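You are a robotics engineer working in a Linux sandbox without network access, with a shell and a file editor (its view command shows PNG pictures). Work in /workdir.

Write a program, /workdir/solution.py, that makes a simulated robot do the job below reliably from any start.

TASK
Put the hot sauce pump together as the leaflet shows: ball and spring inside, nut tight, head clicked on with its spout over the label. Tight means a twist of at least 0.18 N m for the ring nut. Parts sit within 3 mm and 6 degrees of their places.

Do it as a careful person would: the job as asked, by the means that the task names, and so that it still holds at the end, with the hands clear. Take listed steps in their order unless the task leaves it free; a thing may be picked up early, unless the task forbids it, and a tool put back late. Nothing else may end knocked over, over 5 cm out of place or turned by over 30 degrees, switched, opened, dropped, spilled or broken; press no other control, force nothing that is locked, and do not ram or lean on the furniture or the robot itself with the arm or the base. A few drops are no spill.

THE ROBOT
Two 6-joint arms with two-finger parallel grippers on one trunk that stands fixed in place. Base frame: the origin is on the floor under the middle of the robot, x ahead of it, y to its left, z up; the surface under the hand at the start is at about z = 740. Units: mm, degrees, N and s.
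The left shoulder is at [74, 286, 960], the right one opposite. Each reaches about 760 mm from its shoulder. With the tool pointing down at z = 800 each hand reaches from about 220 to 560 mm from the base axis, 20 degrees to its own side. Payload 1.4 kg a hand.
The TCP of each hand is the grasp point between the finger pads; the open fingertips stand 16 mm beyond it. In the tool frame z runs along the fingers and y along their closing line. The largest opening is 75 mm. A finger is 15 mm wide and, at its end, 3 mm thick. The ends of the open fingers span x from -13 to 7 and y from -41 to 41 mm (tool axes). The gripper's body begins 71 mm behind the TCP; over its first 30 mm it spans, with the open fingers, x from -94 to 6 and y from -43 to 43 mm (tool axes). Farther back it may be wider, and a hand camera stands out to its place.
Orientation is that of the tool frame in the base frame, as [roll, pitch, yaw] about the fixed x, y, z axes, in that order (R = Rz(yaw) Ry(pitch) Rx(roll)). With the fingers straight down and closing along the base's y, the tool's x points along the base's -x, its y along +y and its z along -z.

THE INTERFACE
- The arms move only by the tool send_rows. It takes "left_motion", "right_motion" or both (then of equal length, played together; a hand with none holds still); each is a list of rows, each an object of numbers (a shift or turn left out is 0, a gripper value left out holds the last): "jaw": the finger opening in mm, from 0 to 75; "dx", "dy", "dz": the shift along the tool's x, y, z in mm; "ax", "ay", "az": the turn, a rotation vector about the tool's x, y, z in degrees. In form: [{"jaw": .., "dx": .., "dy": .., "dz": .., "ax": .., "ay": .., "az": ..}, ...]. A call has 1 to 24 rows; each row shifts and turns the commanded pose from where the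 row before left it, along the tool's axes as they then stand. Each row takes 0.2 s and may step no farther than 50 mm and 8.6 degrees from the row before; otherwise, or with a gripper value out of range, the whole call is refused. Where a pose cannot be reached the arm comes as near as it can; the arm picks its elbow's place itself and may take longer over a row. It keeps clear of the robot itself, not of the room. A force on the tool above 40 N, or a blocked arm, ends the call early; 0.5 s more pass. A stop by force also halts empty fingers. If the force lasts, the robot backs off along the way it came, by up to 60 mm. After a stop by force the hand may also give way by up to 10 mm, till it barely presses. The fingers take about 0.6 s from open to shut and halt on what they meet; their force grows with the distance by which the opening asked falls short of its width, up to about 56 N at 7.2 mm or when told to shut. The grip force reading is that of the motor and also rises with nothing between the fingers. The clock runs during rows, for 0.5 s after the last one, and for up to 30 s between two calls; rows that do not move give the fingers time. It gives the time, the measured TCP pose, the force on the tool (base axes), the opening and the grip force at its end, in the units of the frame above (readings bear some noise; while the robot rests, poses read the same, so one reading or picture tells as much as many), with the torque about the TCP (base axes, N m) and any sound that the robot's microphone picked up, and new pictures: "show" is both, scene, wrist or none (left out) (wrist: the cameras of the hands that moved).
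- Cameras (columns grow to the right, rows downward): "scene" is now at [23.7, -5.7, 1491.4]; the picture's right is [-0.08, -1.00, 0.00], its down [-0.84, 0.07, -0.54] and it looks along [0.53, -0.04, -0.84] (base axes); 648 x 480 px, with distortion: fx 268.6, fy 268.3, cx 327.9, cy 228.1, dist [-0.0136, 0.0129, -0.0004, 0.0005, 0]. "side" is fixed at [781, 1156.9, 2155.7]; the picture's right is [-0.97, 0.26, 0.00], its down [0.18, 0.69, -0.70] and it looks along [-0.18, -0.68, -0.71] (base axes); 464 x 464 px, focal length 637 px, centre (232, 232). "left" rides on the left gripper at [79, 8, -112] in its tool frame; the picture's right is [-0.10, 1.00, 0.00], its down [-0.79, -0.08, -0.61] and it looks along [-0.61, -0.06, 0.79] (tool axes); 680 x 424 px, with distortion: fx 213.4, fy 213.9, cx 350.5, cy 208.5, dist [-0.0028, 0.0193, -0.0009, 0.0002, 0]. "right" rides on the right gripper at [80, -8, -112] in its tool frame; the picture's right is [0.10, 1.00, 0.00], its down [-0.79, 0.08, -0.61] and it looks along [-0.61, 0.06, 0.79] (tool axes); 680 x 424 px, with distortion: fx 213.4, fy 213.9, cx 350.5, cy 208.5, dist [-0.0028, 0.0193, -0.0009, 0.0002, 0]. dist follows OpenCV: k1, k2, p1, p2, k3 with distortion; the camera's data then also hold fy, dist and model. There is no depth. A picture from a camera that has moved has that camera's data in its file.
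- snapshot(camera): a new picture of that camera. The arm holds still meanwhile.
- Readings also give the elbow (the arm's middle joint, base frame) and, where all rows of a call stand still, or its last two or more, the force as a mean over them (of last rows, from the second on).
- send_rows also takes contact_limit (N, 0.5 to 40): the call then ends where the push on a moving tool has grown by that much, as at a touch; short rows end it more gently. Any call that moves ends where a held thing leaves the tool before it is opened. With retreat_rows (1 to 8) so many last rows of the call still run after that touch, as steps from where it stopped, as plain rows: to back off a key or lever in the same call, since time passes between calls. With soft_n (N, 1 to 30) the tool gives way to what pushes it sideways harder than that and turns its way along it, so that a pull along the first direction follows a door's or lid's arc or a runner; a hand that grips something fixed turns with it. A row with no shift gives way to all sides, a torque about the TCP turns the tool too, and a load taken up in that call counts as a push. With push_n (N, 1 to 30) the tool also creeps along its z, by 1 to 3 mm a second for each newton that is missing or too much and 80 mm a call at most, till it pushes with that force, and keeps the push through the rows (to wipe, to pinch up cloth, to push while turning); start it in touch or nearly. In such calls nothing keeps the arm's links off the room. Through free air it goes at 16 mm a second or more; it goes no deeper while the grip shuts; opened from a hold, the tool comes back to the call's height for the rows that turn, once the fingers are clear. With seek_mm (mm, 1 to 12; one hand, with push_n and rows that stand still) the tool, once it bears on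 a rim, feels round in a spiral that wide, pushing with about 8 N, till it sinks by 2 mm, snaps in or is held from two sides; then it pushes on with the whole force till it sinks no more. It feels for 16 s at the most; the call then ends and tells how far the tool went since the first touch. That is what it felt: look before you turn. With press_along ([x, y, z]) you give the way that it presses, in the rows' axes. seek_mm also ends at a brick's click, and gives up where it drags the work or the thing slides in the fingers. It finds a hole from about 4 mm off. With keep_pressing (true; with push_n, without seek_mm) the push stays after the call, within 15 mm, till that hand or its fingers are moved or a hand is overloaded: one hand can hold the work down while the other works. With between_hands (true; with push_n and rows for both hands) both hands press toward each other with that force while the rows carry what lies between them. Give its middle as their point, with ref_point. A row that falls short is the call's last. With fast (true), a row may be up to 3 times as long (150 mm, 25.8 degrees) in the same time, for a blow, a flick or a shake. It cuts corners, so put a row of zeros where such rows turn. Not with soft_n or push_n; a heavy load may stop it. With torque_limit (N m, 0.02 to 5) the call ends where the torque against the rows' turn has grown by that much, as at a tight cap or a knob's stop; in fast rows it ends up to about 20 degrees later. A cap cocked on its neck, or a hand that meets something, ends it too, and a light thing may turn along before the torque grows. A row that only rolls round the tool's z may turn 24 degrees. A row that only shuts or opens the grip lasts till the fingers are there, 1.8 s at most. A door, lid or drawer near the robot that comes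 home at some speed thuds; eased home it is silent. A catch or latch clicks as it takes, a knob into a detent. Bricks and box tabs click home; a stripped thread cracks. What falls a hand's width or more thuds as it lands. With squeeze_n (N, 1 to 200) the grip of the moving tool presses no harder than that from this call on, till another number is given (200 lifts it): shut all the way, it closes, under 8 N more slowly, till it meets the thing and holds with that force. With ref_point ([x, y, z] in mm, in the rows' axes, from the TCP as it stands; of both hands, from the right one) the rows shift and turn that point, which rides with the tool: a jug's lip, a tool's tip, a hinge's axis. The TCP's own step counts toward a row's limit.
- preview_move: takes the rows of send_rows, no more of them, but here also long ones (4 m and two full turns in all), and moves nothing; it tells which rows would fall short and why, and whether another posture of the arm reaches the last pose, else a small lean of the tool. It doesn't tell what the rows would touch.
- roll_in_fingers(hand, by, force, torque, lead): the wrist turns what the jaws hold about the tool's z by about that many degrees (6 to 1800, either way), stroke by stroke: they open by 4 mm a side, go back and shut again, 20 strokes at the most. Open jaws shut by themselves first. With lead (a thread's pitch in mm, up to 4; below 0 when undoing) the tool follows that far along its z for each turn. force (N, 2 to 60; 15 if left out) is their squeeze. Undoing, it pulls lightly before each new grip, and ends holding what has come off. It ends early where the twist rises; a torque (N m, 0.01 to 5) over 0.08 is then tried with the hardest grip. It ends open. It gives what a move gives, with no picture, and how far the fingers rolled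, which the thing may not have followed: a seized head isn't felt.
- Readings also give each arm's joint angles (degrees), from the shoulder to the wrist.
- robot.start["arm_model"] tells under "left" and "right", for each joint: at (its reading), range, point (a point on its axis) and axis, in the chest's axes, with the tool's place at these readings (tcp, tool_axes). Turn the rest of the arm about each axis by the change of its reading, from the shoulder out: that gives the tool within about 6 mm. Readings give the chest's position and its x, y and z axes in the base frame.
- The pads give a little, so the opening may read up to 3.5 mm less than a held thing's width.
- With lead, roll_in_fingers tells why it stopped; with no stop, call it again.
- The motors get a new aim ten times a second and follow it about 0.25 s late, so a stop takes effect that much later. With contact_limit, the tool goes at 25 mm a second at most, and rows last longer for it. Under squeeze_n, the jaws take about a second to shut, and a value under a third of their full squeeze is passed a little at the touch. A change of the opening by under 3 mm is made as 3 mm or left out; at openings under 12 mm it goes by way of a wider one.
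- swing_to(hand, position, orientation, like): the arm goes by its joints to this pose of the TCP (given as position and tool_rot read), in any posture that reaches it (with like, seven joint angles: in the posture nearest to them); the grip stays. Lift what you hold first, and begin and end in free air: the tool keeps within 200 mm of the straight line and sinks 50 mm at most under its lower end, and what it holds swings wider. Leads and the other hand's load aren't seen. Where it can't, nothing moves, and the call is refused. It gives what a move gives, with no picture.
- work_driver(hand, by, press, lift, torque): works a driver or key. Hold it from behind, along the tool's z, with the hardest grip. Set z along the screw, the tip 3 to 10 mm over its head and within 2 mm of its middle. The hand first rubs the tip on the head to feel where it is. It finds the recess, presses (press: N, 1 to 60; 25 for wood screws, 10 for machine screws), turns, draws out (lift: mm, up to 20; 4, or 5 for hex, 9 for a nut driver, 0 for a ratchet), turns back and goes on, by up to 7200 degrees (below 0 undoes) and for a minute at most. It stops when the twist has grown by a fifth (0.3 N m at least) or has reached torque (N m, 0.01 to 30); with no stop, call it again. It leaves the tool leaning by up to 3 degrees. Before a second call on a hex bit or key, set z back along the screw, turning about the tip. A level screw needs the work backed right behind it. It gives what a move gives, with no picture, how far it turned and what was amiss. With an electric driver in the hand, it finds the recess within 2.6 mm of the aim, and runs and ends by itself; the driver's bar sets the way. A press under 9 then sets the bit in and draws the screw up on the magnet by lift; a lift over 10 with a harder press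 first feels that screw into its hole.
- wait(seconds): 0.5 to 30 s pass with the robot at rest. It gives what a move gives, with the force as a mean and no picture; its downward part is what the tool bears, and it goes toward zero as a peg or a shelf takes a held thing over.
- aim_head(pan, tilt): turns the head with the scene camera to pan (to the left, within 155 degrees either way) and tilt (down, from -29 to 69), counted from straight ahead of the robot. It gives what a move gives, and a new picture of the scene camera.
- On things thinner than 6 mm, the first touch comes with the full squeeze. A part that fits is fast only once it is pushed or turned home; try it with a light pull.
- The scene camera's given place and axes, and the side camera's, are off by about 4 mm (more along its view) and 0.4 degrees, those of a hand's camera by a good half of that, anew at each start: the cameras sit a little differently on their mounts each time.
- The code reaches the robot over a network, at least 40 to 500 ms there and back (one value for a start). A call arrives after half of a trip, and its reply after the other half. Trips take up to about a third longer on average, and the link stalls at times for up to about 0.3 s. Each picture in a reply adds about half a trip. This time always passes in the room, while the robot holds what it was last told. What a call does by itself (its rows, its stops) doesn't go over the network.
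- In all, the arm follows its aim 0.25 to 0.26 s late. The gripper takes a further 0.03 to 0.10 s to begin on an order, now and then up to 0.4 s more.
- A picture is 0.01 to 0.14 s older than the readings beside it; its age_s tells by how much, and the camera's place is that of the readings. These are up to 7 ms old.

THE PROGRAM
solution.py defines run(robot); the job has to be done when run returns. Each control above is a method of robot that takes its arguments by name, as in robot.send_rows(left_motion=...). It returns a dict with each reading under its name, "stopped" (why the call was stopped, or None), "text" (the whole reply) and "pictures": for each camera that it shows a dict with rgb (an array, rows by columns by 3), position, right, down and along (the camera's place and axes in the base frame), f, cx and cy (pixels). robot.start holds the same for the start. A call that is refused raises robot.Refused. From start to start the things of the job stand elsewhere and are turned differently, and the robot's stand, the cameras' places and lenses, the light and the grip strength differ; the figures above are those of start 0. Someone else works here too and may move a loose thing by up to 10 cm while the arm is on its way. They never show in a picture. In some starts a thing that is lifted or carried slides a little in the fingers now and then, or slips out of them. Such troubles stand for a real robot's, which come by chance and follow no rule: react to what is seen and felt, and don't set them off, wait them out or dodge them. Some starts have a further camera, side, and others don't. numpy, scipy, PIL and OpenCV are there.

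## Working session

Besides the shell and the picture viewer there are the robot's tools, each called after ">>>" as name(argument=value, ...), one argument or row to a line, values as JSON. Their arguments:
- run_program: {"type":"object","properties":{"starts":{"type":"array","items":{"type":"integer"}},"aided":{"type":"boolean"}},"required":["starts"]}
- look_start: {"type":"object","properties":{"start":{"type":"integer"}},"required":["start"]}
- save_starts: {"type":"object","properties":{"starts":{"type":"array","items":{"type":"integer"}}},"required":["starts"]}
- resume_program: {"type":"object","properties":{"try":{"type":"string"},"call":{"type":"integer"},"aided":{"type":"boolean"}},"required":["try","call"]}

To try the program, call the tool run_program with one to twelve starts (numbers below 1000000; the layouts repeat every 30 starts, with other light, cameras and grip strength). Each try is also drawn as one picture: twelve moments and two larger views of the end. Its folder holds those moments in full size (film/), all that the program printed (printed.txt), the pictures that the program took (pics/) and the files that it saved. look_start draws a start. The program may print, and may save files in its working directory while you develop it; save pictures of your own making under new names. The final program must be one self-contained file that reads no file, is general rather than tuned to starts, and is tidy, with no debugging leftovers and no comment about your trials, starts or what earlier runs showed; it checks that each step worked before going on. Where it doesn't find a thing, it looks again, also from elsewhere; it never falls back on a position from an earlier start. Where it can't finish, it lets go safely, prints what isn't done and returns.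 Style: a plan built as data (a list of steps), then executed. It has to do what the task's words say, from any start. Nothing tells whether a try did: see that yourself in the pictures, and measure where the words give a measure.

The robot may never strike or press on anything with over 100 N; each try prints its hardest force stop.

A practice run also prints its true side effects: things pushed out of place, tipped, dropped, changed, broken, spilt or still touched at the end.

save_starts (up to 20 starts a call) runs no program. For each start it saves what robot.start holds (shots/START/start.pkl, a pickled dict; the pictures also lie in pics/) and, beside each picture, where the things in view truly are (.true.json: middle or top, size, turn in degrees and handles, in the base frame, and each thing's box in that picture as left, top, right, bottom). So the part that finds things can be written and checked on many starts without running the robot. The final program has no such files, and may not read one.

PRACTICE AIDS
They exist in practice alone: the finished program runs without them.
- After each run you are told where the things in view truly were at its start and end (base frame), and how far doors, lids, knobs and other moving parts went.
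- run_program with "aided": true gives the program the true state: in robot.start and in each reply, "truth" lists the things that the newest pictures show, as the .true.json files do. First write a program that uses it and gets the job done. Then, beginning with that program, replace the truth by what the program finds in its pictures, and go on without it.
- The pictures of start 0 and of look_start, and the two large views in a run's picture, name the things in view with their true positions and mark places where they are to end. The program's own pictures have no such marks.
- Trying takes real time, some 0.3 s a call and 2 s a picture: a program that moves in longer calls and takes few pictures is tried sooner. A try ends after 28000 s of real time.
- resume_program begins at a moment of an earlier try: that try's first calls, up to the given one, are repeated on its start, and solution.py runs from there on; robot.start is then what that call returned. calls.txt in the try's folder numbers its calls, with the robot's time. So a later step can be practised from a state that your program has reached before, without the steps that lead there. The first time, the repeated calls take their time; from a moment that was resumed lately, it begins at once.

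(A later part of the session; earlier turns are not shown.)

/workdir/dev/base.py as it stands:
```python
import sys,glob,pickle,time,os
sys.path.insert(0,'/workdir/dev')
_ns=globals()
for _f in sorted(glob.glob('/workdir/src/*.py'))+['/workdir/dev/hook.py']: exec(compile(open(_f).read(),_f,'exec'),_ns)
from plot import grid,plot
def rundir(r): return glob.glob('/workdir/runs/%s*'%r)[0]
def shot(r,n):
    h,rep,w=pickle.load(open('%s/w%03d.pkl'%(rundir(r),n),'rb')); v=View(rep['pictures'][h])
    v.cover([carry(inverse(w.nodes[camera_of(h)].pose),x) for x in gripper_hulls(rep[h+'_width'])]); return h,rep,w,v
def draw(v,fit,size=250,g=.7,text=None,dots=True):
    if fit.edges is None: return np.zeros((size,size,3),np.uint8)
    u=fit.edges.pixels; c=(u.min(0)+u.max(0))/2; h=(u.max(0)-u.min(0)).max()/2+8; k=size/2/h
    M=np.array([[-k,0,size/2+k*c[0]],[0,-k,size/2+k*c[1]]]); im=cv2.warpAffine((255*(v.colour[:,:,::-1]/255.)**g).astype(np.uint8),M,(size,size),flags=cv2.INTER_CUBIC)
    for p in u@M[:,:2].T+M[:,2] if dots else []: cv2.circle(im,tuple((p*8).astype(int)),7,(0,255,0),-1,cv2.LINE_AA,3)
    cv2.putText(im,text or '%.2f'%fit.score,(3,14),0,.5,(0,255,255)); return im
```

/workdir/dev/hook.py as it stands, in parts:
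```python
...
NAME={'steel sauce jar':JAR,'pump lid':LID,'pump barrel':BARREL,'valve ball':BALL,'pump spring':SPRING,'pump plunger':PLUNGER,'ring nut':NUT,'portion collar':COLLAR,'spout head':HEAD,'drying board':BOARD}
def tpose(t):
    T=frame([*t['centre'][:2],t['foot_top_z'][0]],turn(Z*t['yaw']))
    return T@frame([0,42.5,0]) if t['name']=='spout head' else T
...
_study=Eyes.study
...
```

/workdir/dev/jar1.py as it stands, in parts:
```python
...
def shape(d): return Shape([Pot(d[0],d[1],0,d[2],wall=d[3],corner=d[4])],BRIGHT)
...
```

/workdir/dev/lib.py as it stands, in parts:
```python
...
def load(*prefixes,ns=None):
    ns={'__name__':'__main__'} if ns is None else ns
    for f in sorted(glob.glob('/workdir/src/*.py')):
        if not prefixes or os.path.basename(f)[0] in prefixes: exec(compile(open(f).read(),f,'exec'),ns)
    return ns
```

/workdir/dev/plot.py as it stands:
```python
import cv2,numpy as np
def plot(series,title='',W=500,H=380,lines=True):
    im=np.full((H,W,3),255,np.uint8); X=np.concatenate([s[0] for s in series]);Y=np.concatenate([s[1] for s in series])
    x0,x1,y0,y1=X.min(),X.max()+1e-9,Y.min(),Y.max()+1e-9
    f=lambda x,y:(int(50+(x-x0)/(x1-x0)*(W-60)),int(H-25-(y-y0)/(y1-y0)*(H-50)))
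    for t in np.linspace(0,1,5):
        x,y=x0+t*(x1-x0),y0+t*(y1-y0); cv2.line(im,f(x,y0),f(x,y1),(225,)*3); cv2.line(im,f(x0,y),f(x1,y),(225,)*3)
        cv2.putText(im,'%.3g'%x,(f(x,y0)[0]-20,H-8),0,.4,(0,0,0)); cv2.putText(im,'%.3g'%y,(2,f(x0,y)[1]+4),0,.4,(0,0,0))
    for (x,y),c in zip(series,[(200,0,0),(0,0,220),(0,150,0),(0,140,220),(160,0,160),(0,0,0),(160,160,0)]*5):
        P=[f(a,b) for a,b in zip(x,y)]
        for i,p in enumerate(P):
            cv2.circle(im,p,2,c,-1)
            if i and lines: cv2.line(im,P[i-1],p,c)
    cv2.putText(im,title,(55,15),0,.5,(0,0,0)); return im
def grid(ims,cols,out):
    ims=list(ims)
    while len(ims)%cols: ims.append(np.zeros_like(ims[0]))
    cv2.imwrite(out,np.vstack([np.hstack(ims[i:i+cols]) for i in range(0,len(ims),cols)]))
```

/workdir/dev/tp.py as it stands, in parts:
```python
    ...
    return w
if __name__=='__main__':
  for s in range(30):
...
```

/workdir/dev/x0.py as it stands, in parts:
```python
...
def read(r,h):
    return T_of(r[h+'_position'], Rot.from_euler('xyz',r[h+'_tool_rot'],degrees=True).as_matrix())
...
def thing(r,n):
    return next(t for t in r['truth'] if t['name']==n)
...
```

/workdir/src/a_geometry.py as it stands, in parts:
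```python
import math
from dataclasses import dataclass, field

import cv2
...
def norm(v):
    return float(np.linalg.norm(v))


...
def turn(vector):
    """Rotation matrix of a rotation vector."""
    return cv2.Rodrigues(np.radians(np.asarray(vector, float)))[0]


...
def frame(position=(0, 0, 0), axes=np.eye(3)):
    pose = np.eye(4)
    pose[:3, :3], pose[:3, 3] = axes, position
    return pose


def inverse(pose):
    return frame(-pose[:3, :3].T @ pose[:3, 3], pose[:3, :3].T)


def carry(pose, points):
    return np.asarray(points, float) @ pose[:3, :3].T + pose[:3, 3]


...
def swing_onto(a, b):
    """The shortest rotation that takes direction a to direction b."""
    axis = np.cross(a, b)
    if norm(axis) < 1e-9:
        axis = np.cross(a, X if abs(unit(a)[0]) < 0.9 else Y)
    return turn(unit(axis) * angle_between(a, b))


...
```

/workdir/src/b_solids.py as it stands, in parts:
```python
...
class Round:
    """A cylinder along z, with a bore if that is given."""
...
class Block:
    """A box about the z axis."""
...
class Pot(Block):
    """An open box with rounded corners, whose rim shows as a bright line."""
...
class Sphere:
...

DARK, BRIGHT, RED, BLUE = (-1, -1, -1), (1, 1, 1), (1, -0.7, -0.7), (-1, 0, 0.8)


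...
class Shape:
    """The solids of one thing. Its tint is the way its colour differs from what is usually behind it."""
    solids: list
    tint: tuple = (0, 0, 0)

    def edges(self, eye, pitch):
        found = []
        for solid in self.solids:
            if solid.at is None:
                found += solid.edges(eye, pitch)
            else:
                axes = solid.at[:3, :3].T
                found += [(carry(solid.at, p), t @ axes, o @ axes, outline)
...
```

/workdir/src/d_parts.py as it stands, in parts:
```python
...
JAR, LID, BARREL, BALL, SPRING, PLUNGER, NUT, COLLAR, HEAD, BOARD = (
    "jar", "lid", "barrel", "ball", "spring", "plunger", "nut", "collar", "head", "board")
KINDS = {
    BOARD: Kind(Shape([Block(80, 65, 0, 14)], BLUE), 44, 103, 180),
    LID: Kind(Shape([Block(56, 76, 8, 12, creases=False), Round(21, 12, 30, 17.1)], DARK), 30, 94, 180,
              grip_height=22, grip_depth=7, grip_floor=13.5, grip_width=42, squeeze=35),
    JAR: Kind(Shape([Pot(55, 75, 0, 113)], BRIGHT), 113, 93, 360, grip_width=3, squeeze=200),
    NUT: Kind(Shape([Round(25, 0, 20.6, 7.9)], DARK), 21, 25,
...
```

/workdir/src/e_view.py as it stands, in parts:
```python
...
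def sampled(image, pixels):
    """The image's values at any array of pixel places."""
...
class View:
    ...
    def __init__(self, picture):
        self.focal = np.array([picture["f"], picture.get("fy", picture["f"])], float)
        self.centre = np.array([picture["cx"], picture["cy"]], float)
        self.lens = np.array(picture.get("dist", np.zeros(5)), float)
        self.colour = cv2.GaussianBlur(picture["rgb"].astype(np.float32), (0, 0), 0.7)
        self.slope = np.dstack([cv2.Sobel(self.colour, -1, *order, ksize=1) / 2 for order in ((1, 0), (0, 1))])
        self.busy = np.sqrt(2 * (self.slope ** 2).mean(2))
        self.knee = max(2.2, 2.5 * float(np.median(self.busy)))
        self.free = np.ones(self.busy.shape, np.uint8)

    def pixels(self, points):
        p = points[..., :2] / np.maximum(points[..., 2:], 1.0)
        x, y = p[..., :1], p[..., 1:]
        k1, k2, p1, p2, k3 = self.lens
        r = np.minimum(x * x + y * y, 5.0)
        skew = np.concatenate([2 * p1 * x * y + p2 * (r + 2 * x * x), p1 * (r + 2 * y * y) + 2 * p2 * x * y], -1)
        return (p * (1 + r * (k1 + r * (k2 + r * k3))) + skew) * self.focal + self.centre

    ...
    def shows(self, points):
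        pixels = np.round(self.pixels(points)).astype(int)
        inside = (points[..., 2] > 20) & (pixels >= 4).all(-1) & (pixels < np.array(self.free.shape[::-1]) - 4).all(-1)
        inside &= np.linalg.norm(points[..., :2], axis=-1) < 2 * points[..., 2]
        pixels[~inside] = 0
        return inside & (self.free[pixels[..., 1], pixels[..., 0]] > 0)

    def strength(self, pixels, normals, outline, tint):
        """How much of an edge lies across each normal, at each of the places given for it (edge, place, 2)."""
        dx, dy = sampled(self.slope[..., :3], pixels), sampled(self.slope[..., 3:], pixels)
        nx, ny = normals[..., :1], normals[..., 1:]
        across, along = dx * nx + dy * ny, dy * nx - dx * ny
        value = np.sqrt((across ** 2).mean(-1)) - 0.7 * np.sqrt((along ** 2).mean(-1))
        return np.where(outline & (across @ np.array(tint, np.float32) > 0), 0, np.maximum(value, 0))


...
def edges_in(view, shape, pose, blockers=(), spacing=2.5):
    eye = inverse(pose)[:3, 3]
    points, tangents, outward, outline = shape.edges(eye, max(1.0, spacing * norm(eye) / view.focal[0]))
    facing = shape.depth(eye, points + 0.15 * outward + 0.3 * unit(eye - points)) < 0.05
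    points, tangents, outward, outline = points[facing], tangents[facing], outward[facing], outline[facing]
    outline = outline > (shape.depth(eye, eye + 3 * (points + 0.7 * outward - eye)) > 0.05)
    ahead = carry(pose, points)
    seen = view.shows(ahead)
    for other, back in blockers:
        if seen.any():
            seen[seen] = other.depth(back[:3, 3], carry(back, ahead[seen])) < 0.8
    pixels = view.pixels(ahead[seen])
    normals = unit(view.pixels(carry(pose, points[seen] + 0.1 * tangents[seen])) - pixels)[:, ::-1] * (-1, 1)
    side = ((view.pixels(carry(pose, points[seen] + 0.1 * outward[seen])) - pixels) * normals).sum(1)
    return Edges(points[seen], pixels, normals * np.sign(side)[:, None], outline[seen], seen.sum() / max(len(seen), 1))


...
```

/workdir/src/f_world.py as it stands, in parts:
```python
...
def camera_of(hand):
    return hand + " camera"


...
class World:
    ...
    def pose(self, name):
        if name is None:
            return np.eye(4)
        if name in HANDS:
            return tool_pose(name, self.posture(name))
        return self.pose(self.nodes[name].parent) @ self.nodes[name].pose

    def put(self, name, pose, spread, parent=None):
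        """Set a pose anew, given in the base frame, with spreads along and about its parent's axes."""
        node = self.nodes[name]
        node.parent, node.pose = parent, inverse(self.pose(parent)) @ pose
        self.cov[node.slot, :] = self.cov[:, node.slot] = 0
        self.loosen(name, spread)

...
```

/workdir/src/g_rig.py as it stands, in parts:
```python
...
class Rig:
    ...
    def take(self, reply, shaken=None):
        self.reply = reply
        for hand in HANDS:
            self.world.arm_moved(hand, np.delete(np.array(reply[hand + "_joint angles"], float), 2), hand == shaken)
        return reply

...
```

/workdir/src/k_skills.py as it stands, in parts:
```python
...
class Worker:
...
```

View /workdir/v/a.png

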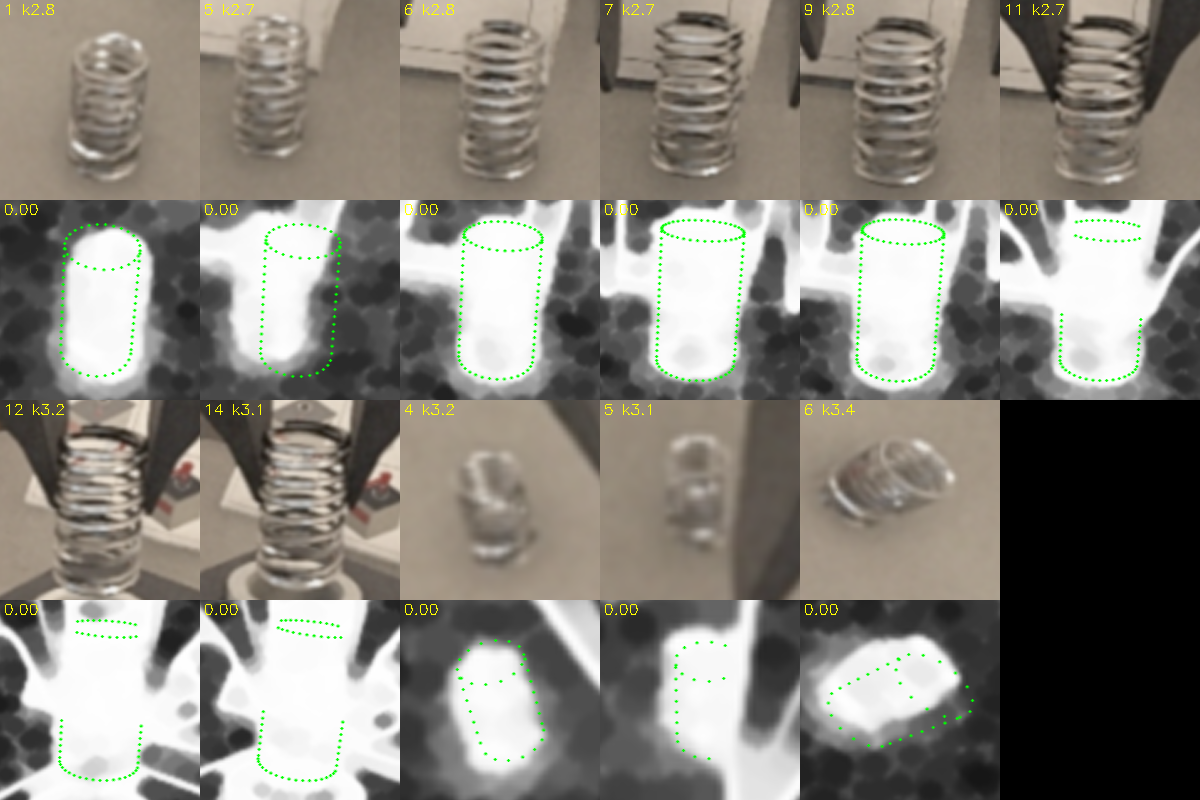

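```bash
cd /workdir; cat >> dev/base.py <<'P'
def survey_of(s):
    f=sorted(glob.glob('/workdir/runs/*_start%d/survey.pkl'%s))[0]; log,fr,tr=pickle.load(open(f,'rb')); return log,tr
P
python - <<'P'
exec(open('/workdir/dev/base.py').read())
ims=[]
for s,i in ((2,10),(13,9),(3,9),(10,10),(9,9),(12,10)):
    log,tr=survey_of(s); h,r=log[i]; ims.append(r['pictures'][h]['rgb'][::-1,::-1,::-1])
grid(ims,2,'v/a.png')
for s in range(16):
    log,tr=survey_of(s); print(s,[ (n,t['centre'],t['yaw']) for n,t in tr.items() if n not in KINDS])
P
```

```text
0 [('pump leaflet', [886.0, -73.0, 873.0], -86.0)]
1 [('pump leaflet', [763.0, 12.0, 873.0], -91.0)]
2 [('pump leaflet', [826.0, -99.0, 873.0], -82.0)]
3 [('pump leaflet', [764.0, -11.0, 873.0], -88.0)]
4 [('pump leaflet', [792.0, 6.0, 873.0], -85.0)]
5 [('pump leaflet', [834.0, -154.0, 873.0], -83.0)]
6 [('pump leaflet', [826.0, -82.0, 873.0], -76.0)]
7 [('pump leaflet', [871.0, -134.0, 873.0], -103.0)]
8 [('red tape gun', [379.0, 709.0, 769.0], 10.0), ('pump leaflet', [831.0, -97.0, 873.0], -86.0)]
9 [('pump leaflet', [719.0, -160.0, 873.0], -88.0), ('red tape gun', [329.0, 759.0, 769.0], 10.0)]
10 [('pump leaflet', [811.0, -35.0, 873.0], -83.0)]
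11 [('red tape gun', [329.0, 759.0, 769.0], 10.0), ('pump leaflet', [818.0, -116.0, 873.0], -95.0)]
12 [('pump leaflet', [799.0, -89.0, 873.0], -94.0)]
13 [('red tape gun', [329.0, 759.0, 769.0], 10.0), ('pump leaflet', [769.0, -45.0, 873.0], -101.0)]
14 [('pump leaflet', [777.0, -50.0, 873.0], -87.0)]
15 [('pump leaflet', [778.0, 21.0, 873.0], -92.0), ('wall flange', [515.0, -755.0, 748.0], -90.0)]
```

View /workdir/v/a.png

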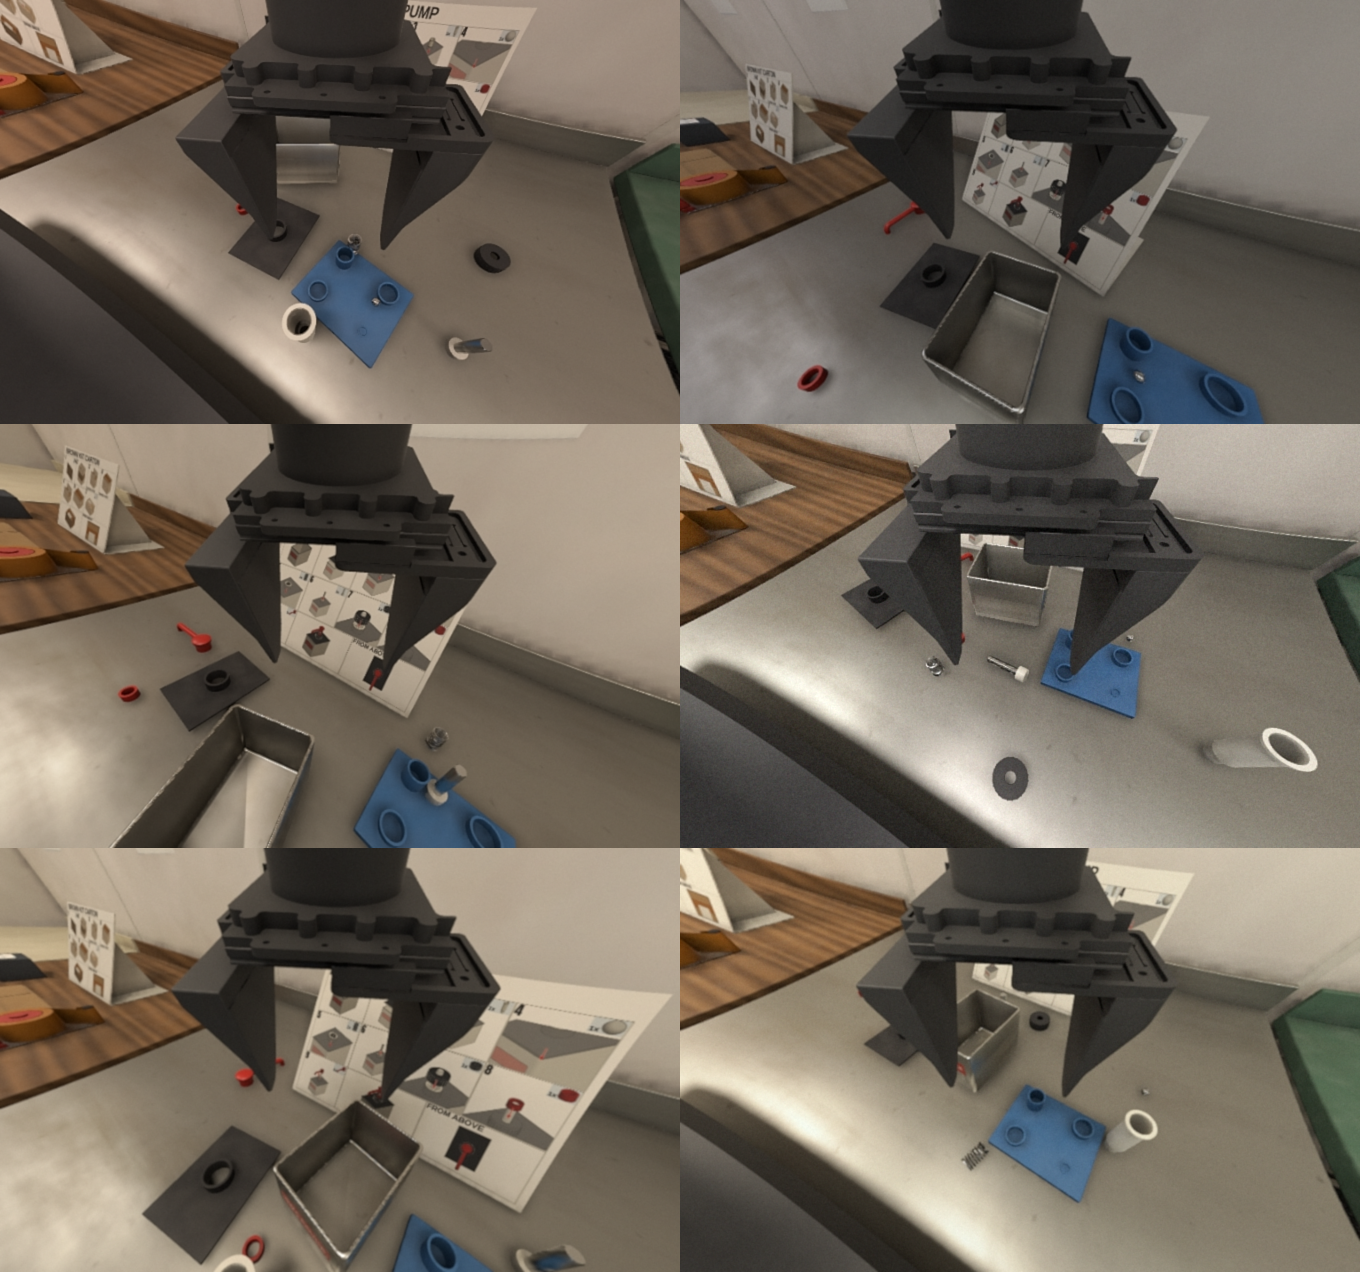

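```bash
cd /workdir; cat > dev/meas.py <<'P'
exec(open('/workdir/dev/base.py').read())
class FakeRobot:
    Refused=Exception
    def __init__(s,st): s.start=st
def calibrated(s):
    log,tr=survey_of(s); w=Worker(FakeRobot(log[0])); W=w.world
    for n in (LID,BOARD,NUT,HEAD,COLLAR,JAR): W.put(n,tpose(tr[n]),(.5,.5,.1,.1,.1,.5))
    out=[]
    for rep in range(2):
      for h,r in log[1:]:
        w.rig.take(r); _study(w.eyes,h)
        if rep: out.append((w.eyes.view,W.pose(camera_of(h))))
    return out,tr
def rect(v,cam,T,hx,hy,k):
    g=np.stack(np.meshgrid(np.arange(-hx,hx,1/k),np.arange(hy,-hy,-1/k)),-1); P=carry(inverse(cam)@T,np.dstack([g,0*g[...,0]]))
    im=(255*(sampled(v.colour,v.pixels(P))/255)**.75).astype(np.uint8)[...,::-1].copy(); ok=v.shows(P); im[~ok]=0
    return im,ok.mean()/norm(cam[:3,3]-T[:3,3])**2
if __name__=='__main__':
  ims=[]
  for s in (4,6,12):
    vs,tr=calibrated(s); T=tpose(tr[BOARD]); print(tr[BOARD])
    for z in (14,20,26,44):
        rs=[rect(v,c,T@frame(Z*z),90,80,2) for v,c in vs]; rs.sort(key=lambda x:-x[1]); im=np.mean([r[0] for r in rs[:3]],0).astype(np.uint8)
        for x in range(-80,81,20): cv2.line(im,(int((x+90)*2),0),(int((x+90)*2),8),(0,255,255)); cv2.line(im,(0,int((80-x)*2)),(8,int((80-x)*2)),(0,255,255))
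        cv2.putText(im,'%d z%d'%(s,z),(12,22),0,.5,(0,255,255)); ims.append(im)
  grid(ims,4,'v/a.png')
P
python dev/meas.py
```

```text
{'name': 'drying board', 'centre': [470.0, -280.0, 762.0], 'size': [160.0, 130.0, 44.0], 'yaw': -90.0, 'tilt': 0, 'foot_top_z': [740.0, 784.0]}
{'name': 'drying board', 'centre': [520.0, -180.0, 762.0], 'size': [160.0, 130.0, 44.0], 'yaw': -90.0, 'tilt': 0, 'foot_top_z': [740.0, 784.0]}
{'name': 'drying board', 'centre': [378.0, -246.0, 762.0], 'size': [160.0, 130.0, 44.0], 'yaw': -95.0, 'tilt': 0, 'foot_top_z': [740.0, 784.0]}
```

View /workdir/v/a.png

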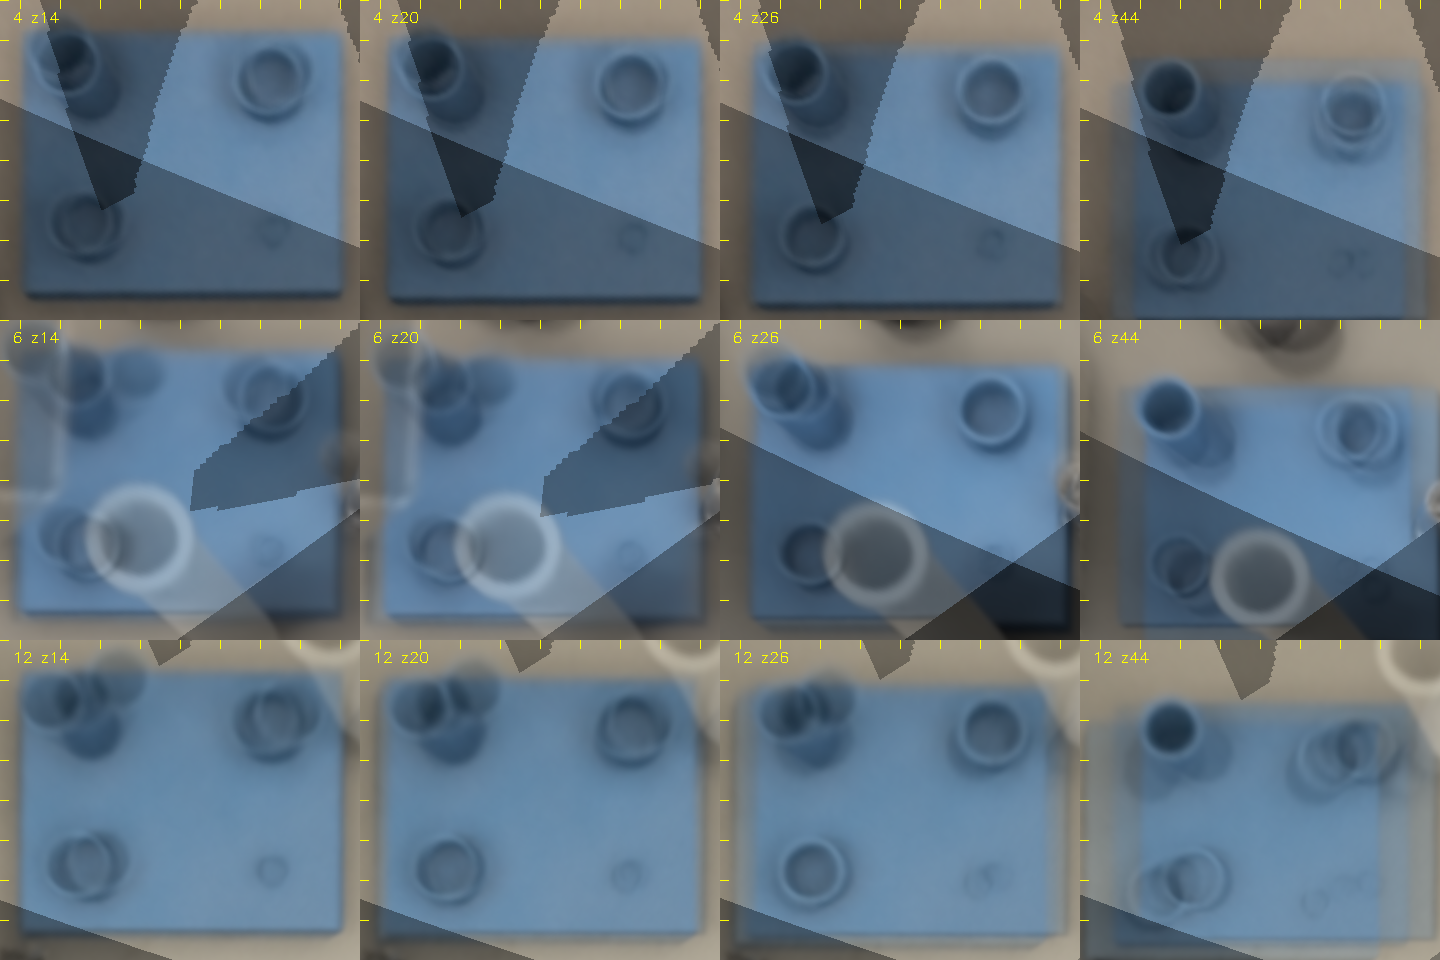

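```bash
cd /workdir; cat > dev/meas2.py <<'P'
exec(open('/workdir/dev/meas.py').read().split("if __name__")[0])
import json
for s in range(30):
    T={}
    for f in glob.glob(f'/workdir/shots/{s}/pics/*.true.json'):
        for t in json.load(open(f))['things']: T[NAME.get(t['name'])]=t
    for n,t in T.items():
        if t['foot_top_z'][0]>745 and BOARD in T: print(s,n,carry(inverse(tpose(T[BOARD])),tpose(t)[:3,3]))
ims=[]
for s in (0,3,9,6):
    vs,tr=calibrated(s); T=tpose(tr[JAR])@frame([0,-75,56],np.c_[X,Z,-Y])
    rs=[rect(v,c,T,70,70,2.5) for v,c in vs if (c[:3,3]-T[:3,3])@T[:3,2]>60]; rs.sort(key=lambda x:-x[1]); ims.append(rs[0][0])
for s in (1,3,9,14):
    vs,tr=calibrated(s); t=tr['pump leaflet']; T=tpose(t)
    rs=[rect(v,c,T,250,250,.7) for v,c in vs]; rs.sort(key=lambda x:-x[1]); im=np.max([r[0] for r in rs[:2]],0); cv2.rectangle(im,(28,int(175-96.5*.7)),(322,int(175+96.5*.7)),(0,255,0)); ims.append(im[:350,:350].copy())
for s in (1,3,9,14):
    vs,tr=calibrated(s); t=tr['pump leaflet']; a=25 if s in (1,3) else 30; T=tpose(t)@frame([0,-96.5,0],turn(X*(90-a)))@frame([0,150,0])
    rs=[rect(v,c,T,250,250,.7) for v,c in vs]; rs.sort(key=lambda x:-x[1]); im=np.max([r[0] for r in rs[:3]],0); cv2.rectangle(im,(28,int(175-150*.7)),(322,int(175+150*.7)),(0,255,0)); ims.append(im[:350,:350].copy())
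grid(ims,4,'v/a.png')
P
python dev/meas2.py
```

```text
0 spring [15.32 24.7  14.  ]
2 ball [37.71 10.71 14.  ]
2 spring [-46.8   63.84  14.  ]
3 plunger [-14.69  38.07  14.  ]
5 barrel [41.77  4.39 14.  ]
11 spring [-20.57  63.14  14.  ]
13 ball [-35.95   1.88  14.  ]
15 spring [ 11.98 -44.1   14.  ]
16 barrel [  2.42 -10.35  14.  ]
17 spring [12.43 -9.51 14.  ]
23 ball [-60.33 -60.18  14.  ]
23 plunger [ 5.72 -4.16 14.  ]
24 barrel [ 66.3  -35.06  14.  ]
26 plunger [  7.81 -31.62  14.  ]
27 ball [43.35 61.46 14.  ]
28 spring [  9.36 -15.24  14.  ]
      shifted jar 0.48->0.83 [ 7.2   1.62  3.36  0.25 -0.31  0.13]
      shifted collar 0.39->0.58 [ 0.45  1.03  2.36  0.3  -0.56  0.54]
      shifted nut 0.12->0.62 [-16.27  -6.48  -4.75   0.35   0.19  -0.04]
      shifted jar 0.65->0.72 [-1.29  0.93  1.11 -0.69 -0.51 -0.38]
      shifted jar 0.65->0.72 [-1.29  0.93  1.11 -0.69 -0.51 -0.38]
      shifted jar 0.65->0.72 [-1.29  0.93  1.11 -0.69 -0.51 -0.38]
```

View /workdir/v/a.png

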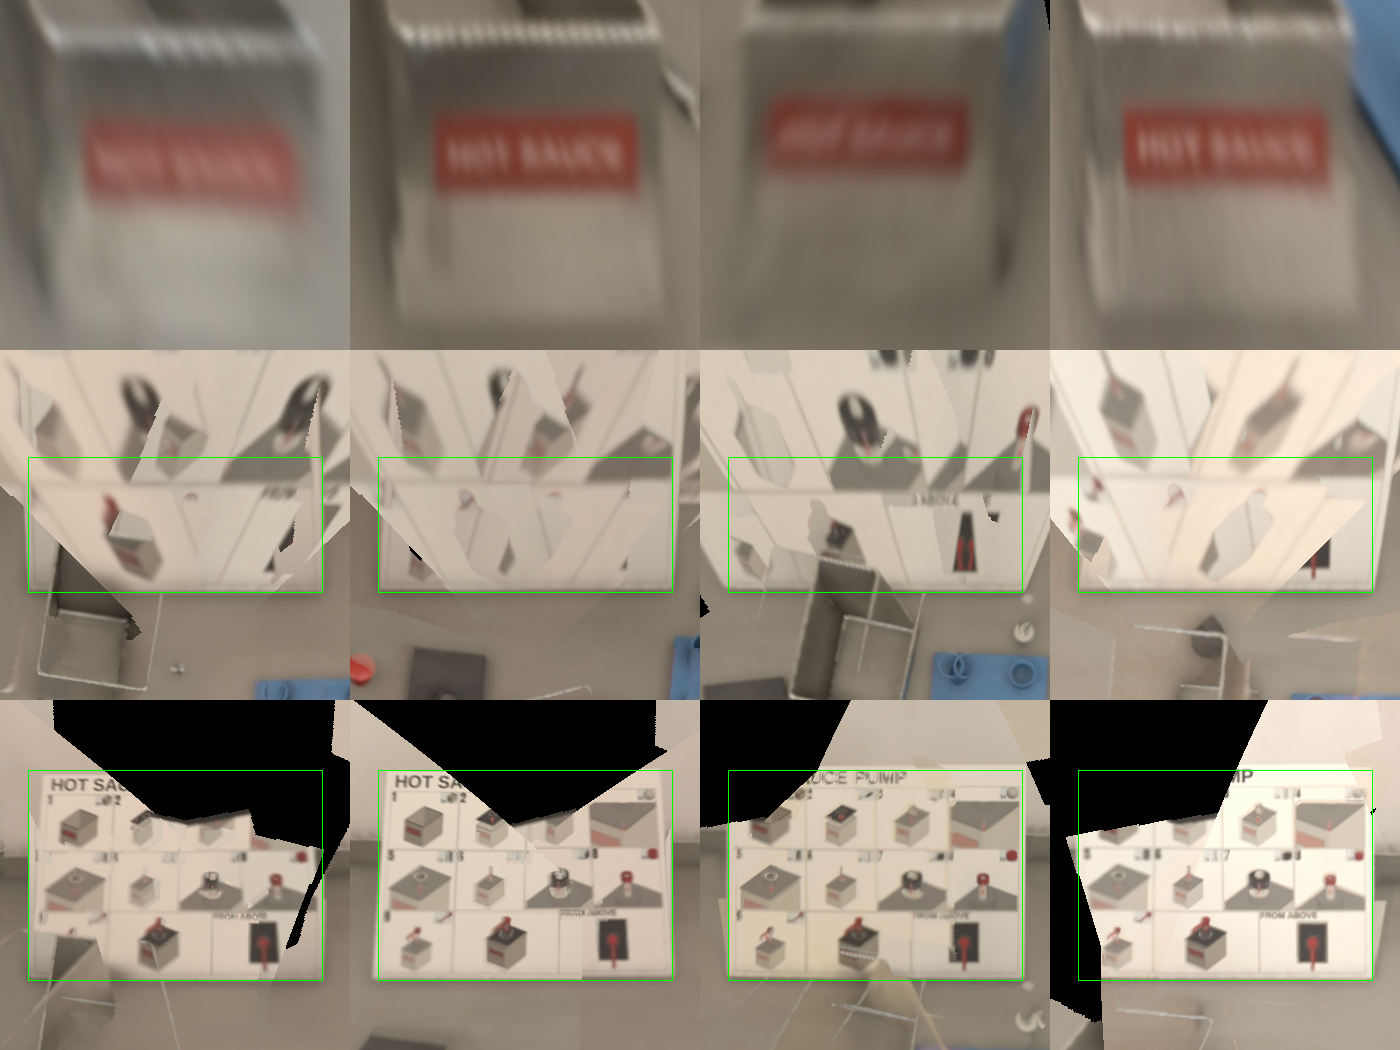

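```bash
cd /workdir; python - <<'P'
import re
def sub(f,a,b,c=1):
    s=open(f).read(); assert a in s,(f,a); open(f,'w').write(s.replace(a,b,c))
sub('src/a_geometry.py','import math\nfrom dataclasses import dataclass, field\n','import copy\nimport math\nfrom dataclasses import dataclass\nfrom functools import cached_property\n')
sub('src/b_solids.py','''DARK, BRIGHT, RED, BLUE = (-1, -1, -1), (1, 1, 1), (1, -0.7, -0.7), (-1, 0, 0.8)
''','''PLAIN, DARK, BRIGHT, RED, BLUE = (0, 0, 0), (-1, -1, -1), (1, 1, 1), (1, -0.7, -0.7), (-1, 0, 0.8)
WIRY = None
''')
sub('src/b_solids.py','''    """The solids of one thing. Its tint is the way its colour differs from what is usually behind it."""
    solids: list
    tint: tuple = (0, 0, 0)
''','''    """The solids of one thing. Its tint is the way its colour differs from what is usually behind it;
    a wiry thing stands out only by its texture."""
    solids: list
    tint: tuple = PLAIN
''')
sub('src/e_view.py','''        self.free = np.ones(self.busy.shape, np.uint8)
''','''        self.free = np.ones(self.busy.shape, np.uint8)

    @cached_property
    def texture(self):
        """Near 1 in and between edges that lie close together, near 0 on smooth surfaces."""
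        edgy = self.busy ** 2 / (self.busy ** 2 + (1.2 * self.knee) ** 2)
        closed = cv2.morphologyEx(edgy, cv2.MORPH_CLOSE, cv2.getStructuringElement(cv2.MORPH_ELLIPSE, (7, 7)))
        return cv2.GaussianBlur(closed, (0, 0), 0.8)
''')
sub('src/e_view.py','''        dx, dy = sampled(''','''        if tint is WIRY:
            inner, outer = (sampled(self.texture, pixels + beyond * normals) for beyond in (0.3, 2.3))
            return 8 * self.knee * np.maximum(inner - outer, 0)
        dx, dy = sampled(''')
sub('src/e_view.py','''    ahead = carry(pose, points)
    seen = view.shows(ahead)
''','''    if shape.tint is WIRY:
        points, tangents, outward, outline = points[outline], tangents[outline], outward[outline], outline[outline]
    ahead = carry(pose, points)
    seen = view.shows(ahead)
''')
P
cat > src/d_parts.py <<'P'
# --------------------------------------------------------------------------- the things of the job
# Each thing's frame has its origin at the middle of its foot and z up along its axis.


@dataclass
class Kind:
    shape: Shape
    height: float
    radius: float
    cue: str                    # what makes it stand out from the table
    levels: tuple               # the heights at which that cue is looked for
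    symmetry: float = 0.0       # the turn about z that maps it onto itself; 0: any
    grip_height: float = 0.0    # where on its axis the pads take it
    grip_depth: float = 0.0     # how far behind the fingertips that point lies
    grip_floor: float = 1.0     # the fingertips stay above this
    grip_width: float = 0.0
    squeeze: float = 30.0
    lying: tuple = None         # on its side: how high its foot's middle lies, and the angle of its axis to the vertical
    plate: float = 0.0          # the height of a flat top on which other things may stand


def tube(start, end, radius):
    start, end = np.array(start, float), np.array(end, float)
    return Round(radius, 0, norm(end - start), rims="", at=frame(start, swing_onto(Z, end - start)))


def socket(x, y, radius, top):
    return Round(radius, 14, top, radius - 3, rims="high", at=frame((x, y, 0)))


JAR, LID, BARREL, BALL, SPRING, PLUNGER, NUT, COLLAR, HEAD, BOARD, LEAFLET = (
    "jar", "lid", "barrel", "ball", "spring", "plunger", "nut", "collar", "head", "board", "leaflet")
KINDS = {
    LID: Kind(Shape([Block(56, 76, 8, 12, creases=False), Round(21, 12, 30, 17.1)], DARK), 30, 94, "dark", (11,), 180,
              grip_height=22, grip_depth=7, grip_floor=13.5, grip_width=42, squeeze=45, plate=12),
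    BOARD: Kind(Shape([Block(80, 65, 0, 14), socket(-45, 35.5, 15, 44), socket(45, 35.5, 17, 26),
                       socket(-45, -35.5, 16.5, 26)], BLUE), 44, 103, "blue", (13,), 360, plate=14),
    LEAFLET: Kind(Shape([Block(210, 25, 0, 306, at=frame(axes=turn(-30 * X)) @ frame(25 * Y))]), 265, 290, "white", (8,), 360),
    JAR: Kind(Shape([Pot(55, 75, 0, 113)], BRIGHT), 113, 93, "texture", (112,), 180, grip_width=3, squeeze=200),
    NUT: Kind(Shape([Round(25, 0, 20.6, 7.9)], DARK), 21, 25, "dark", (18,),
              grip_height=11, grip_depth=7, grip_floor=2, grip_width=50),
    HEAD: Kind(Shape([Round(16, 0, 16.6, rims="low"), Round(19, 16.6, 27.3), tube((0, -18, 20.5), (0, -88, 20.5), 5.8),
                      tube((0, -97, 14), (0, -97, 3), 5.0)], RED), 29, 103, "red", (21,), 360,
               grip_height=22, grip_depth=8, grip_width=38, squeeze=200),
    COLLAR: Kind(Shape([Round(12, 0, 14, 8.3)], RED), 14, 12, "red", (9,),
                 grip_height=7, grip_depth=5.5, grip_floor=0, grip_width=24),
    BARREL: Kind(Shape([Round(11.8, 0, 25, rims="low"), Round(16.2, 25, 101.5, 14.2, rims="low"),
                        Round(19.8, 101.5, 104, 14.2)]), 104, 20, "texture", (102.5, 102.5, 10),
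                 grip_height=102.7, grip_depth=8, grip_width=39.6, lying=(14.9, 87.3)),
    PLUNGER: Kind(Shape([Round(13, 0, 15), Round(6.9, 15, 81, rims="high")]), 81, 13, "texture", (10, 45, 76),
                  grip_height=66, grip_depth=10, grip_width=13.8, lying=(13.3, 94.5)),
    SPRING: Kind(Shape([Round(11.5, 0, 40)], WIRY), 40, 11.5, "texture", (8, 32),
                 grip_height=31, grip_depth=9, grip_width=23, lying=(11.5, 90)),
    BALL: Kind(Shape([Sphere(7, frame((0, 0, 7)))]), 14, 7, "texture", (7,),
               grip_height=7, grip_depth=4.5, grip_floor=-1, grip_width=14, squeeze=20),
}
LABEL = np.array([(x, -75, z) for x in np.linspace(-36, 36, 9) for z in (55, 62, 71, 78)], float)


P
git init -q 2>/dev/null; cat src/e_view.py | sed -n 15,70p | head -5; python - <<'P'
exec(open('/workdir/dev/base.py').read())
for s in (10,12,14):
    log,tr=survey_of(s); print([t for t in tr.values() if t['tilt']])
P
```

```text
class View:
    """One picture of a hand's camera. Points are given in the camera's frame."""

    def __init__(self, picture):
[{'name': 'pump plunger', 'centre': [399.0, -147.0, 751.0], 'size': [26.0, 26.0, 81.0], 'yaw': 130.0, 'tilt': 95, 'foot_top_z': [733.0, 769.0]}]
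[{'name': 'pump spring', 'centre': [292.0, -155.0, 751.0], 'size': [24.0, 23.0, 40.0], 'yaw': 73.0, 'tilt': 90, 'foot_top_z': [740.0, 763.0]}]
[{'name': 'pump spring', 'centre': [452.0, -353.0, 751.0], 'size': [24.0, 23.0, 40.0], 'yaw': -5.0, 'tilt': 90, 'foot_top_z': [736.0, 766.0]}]
```

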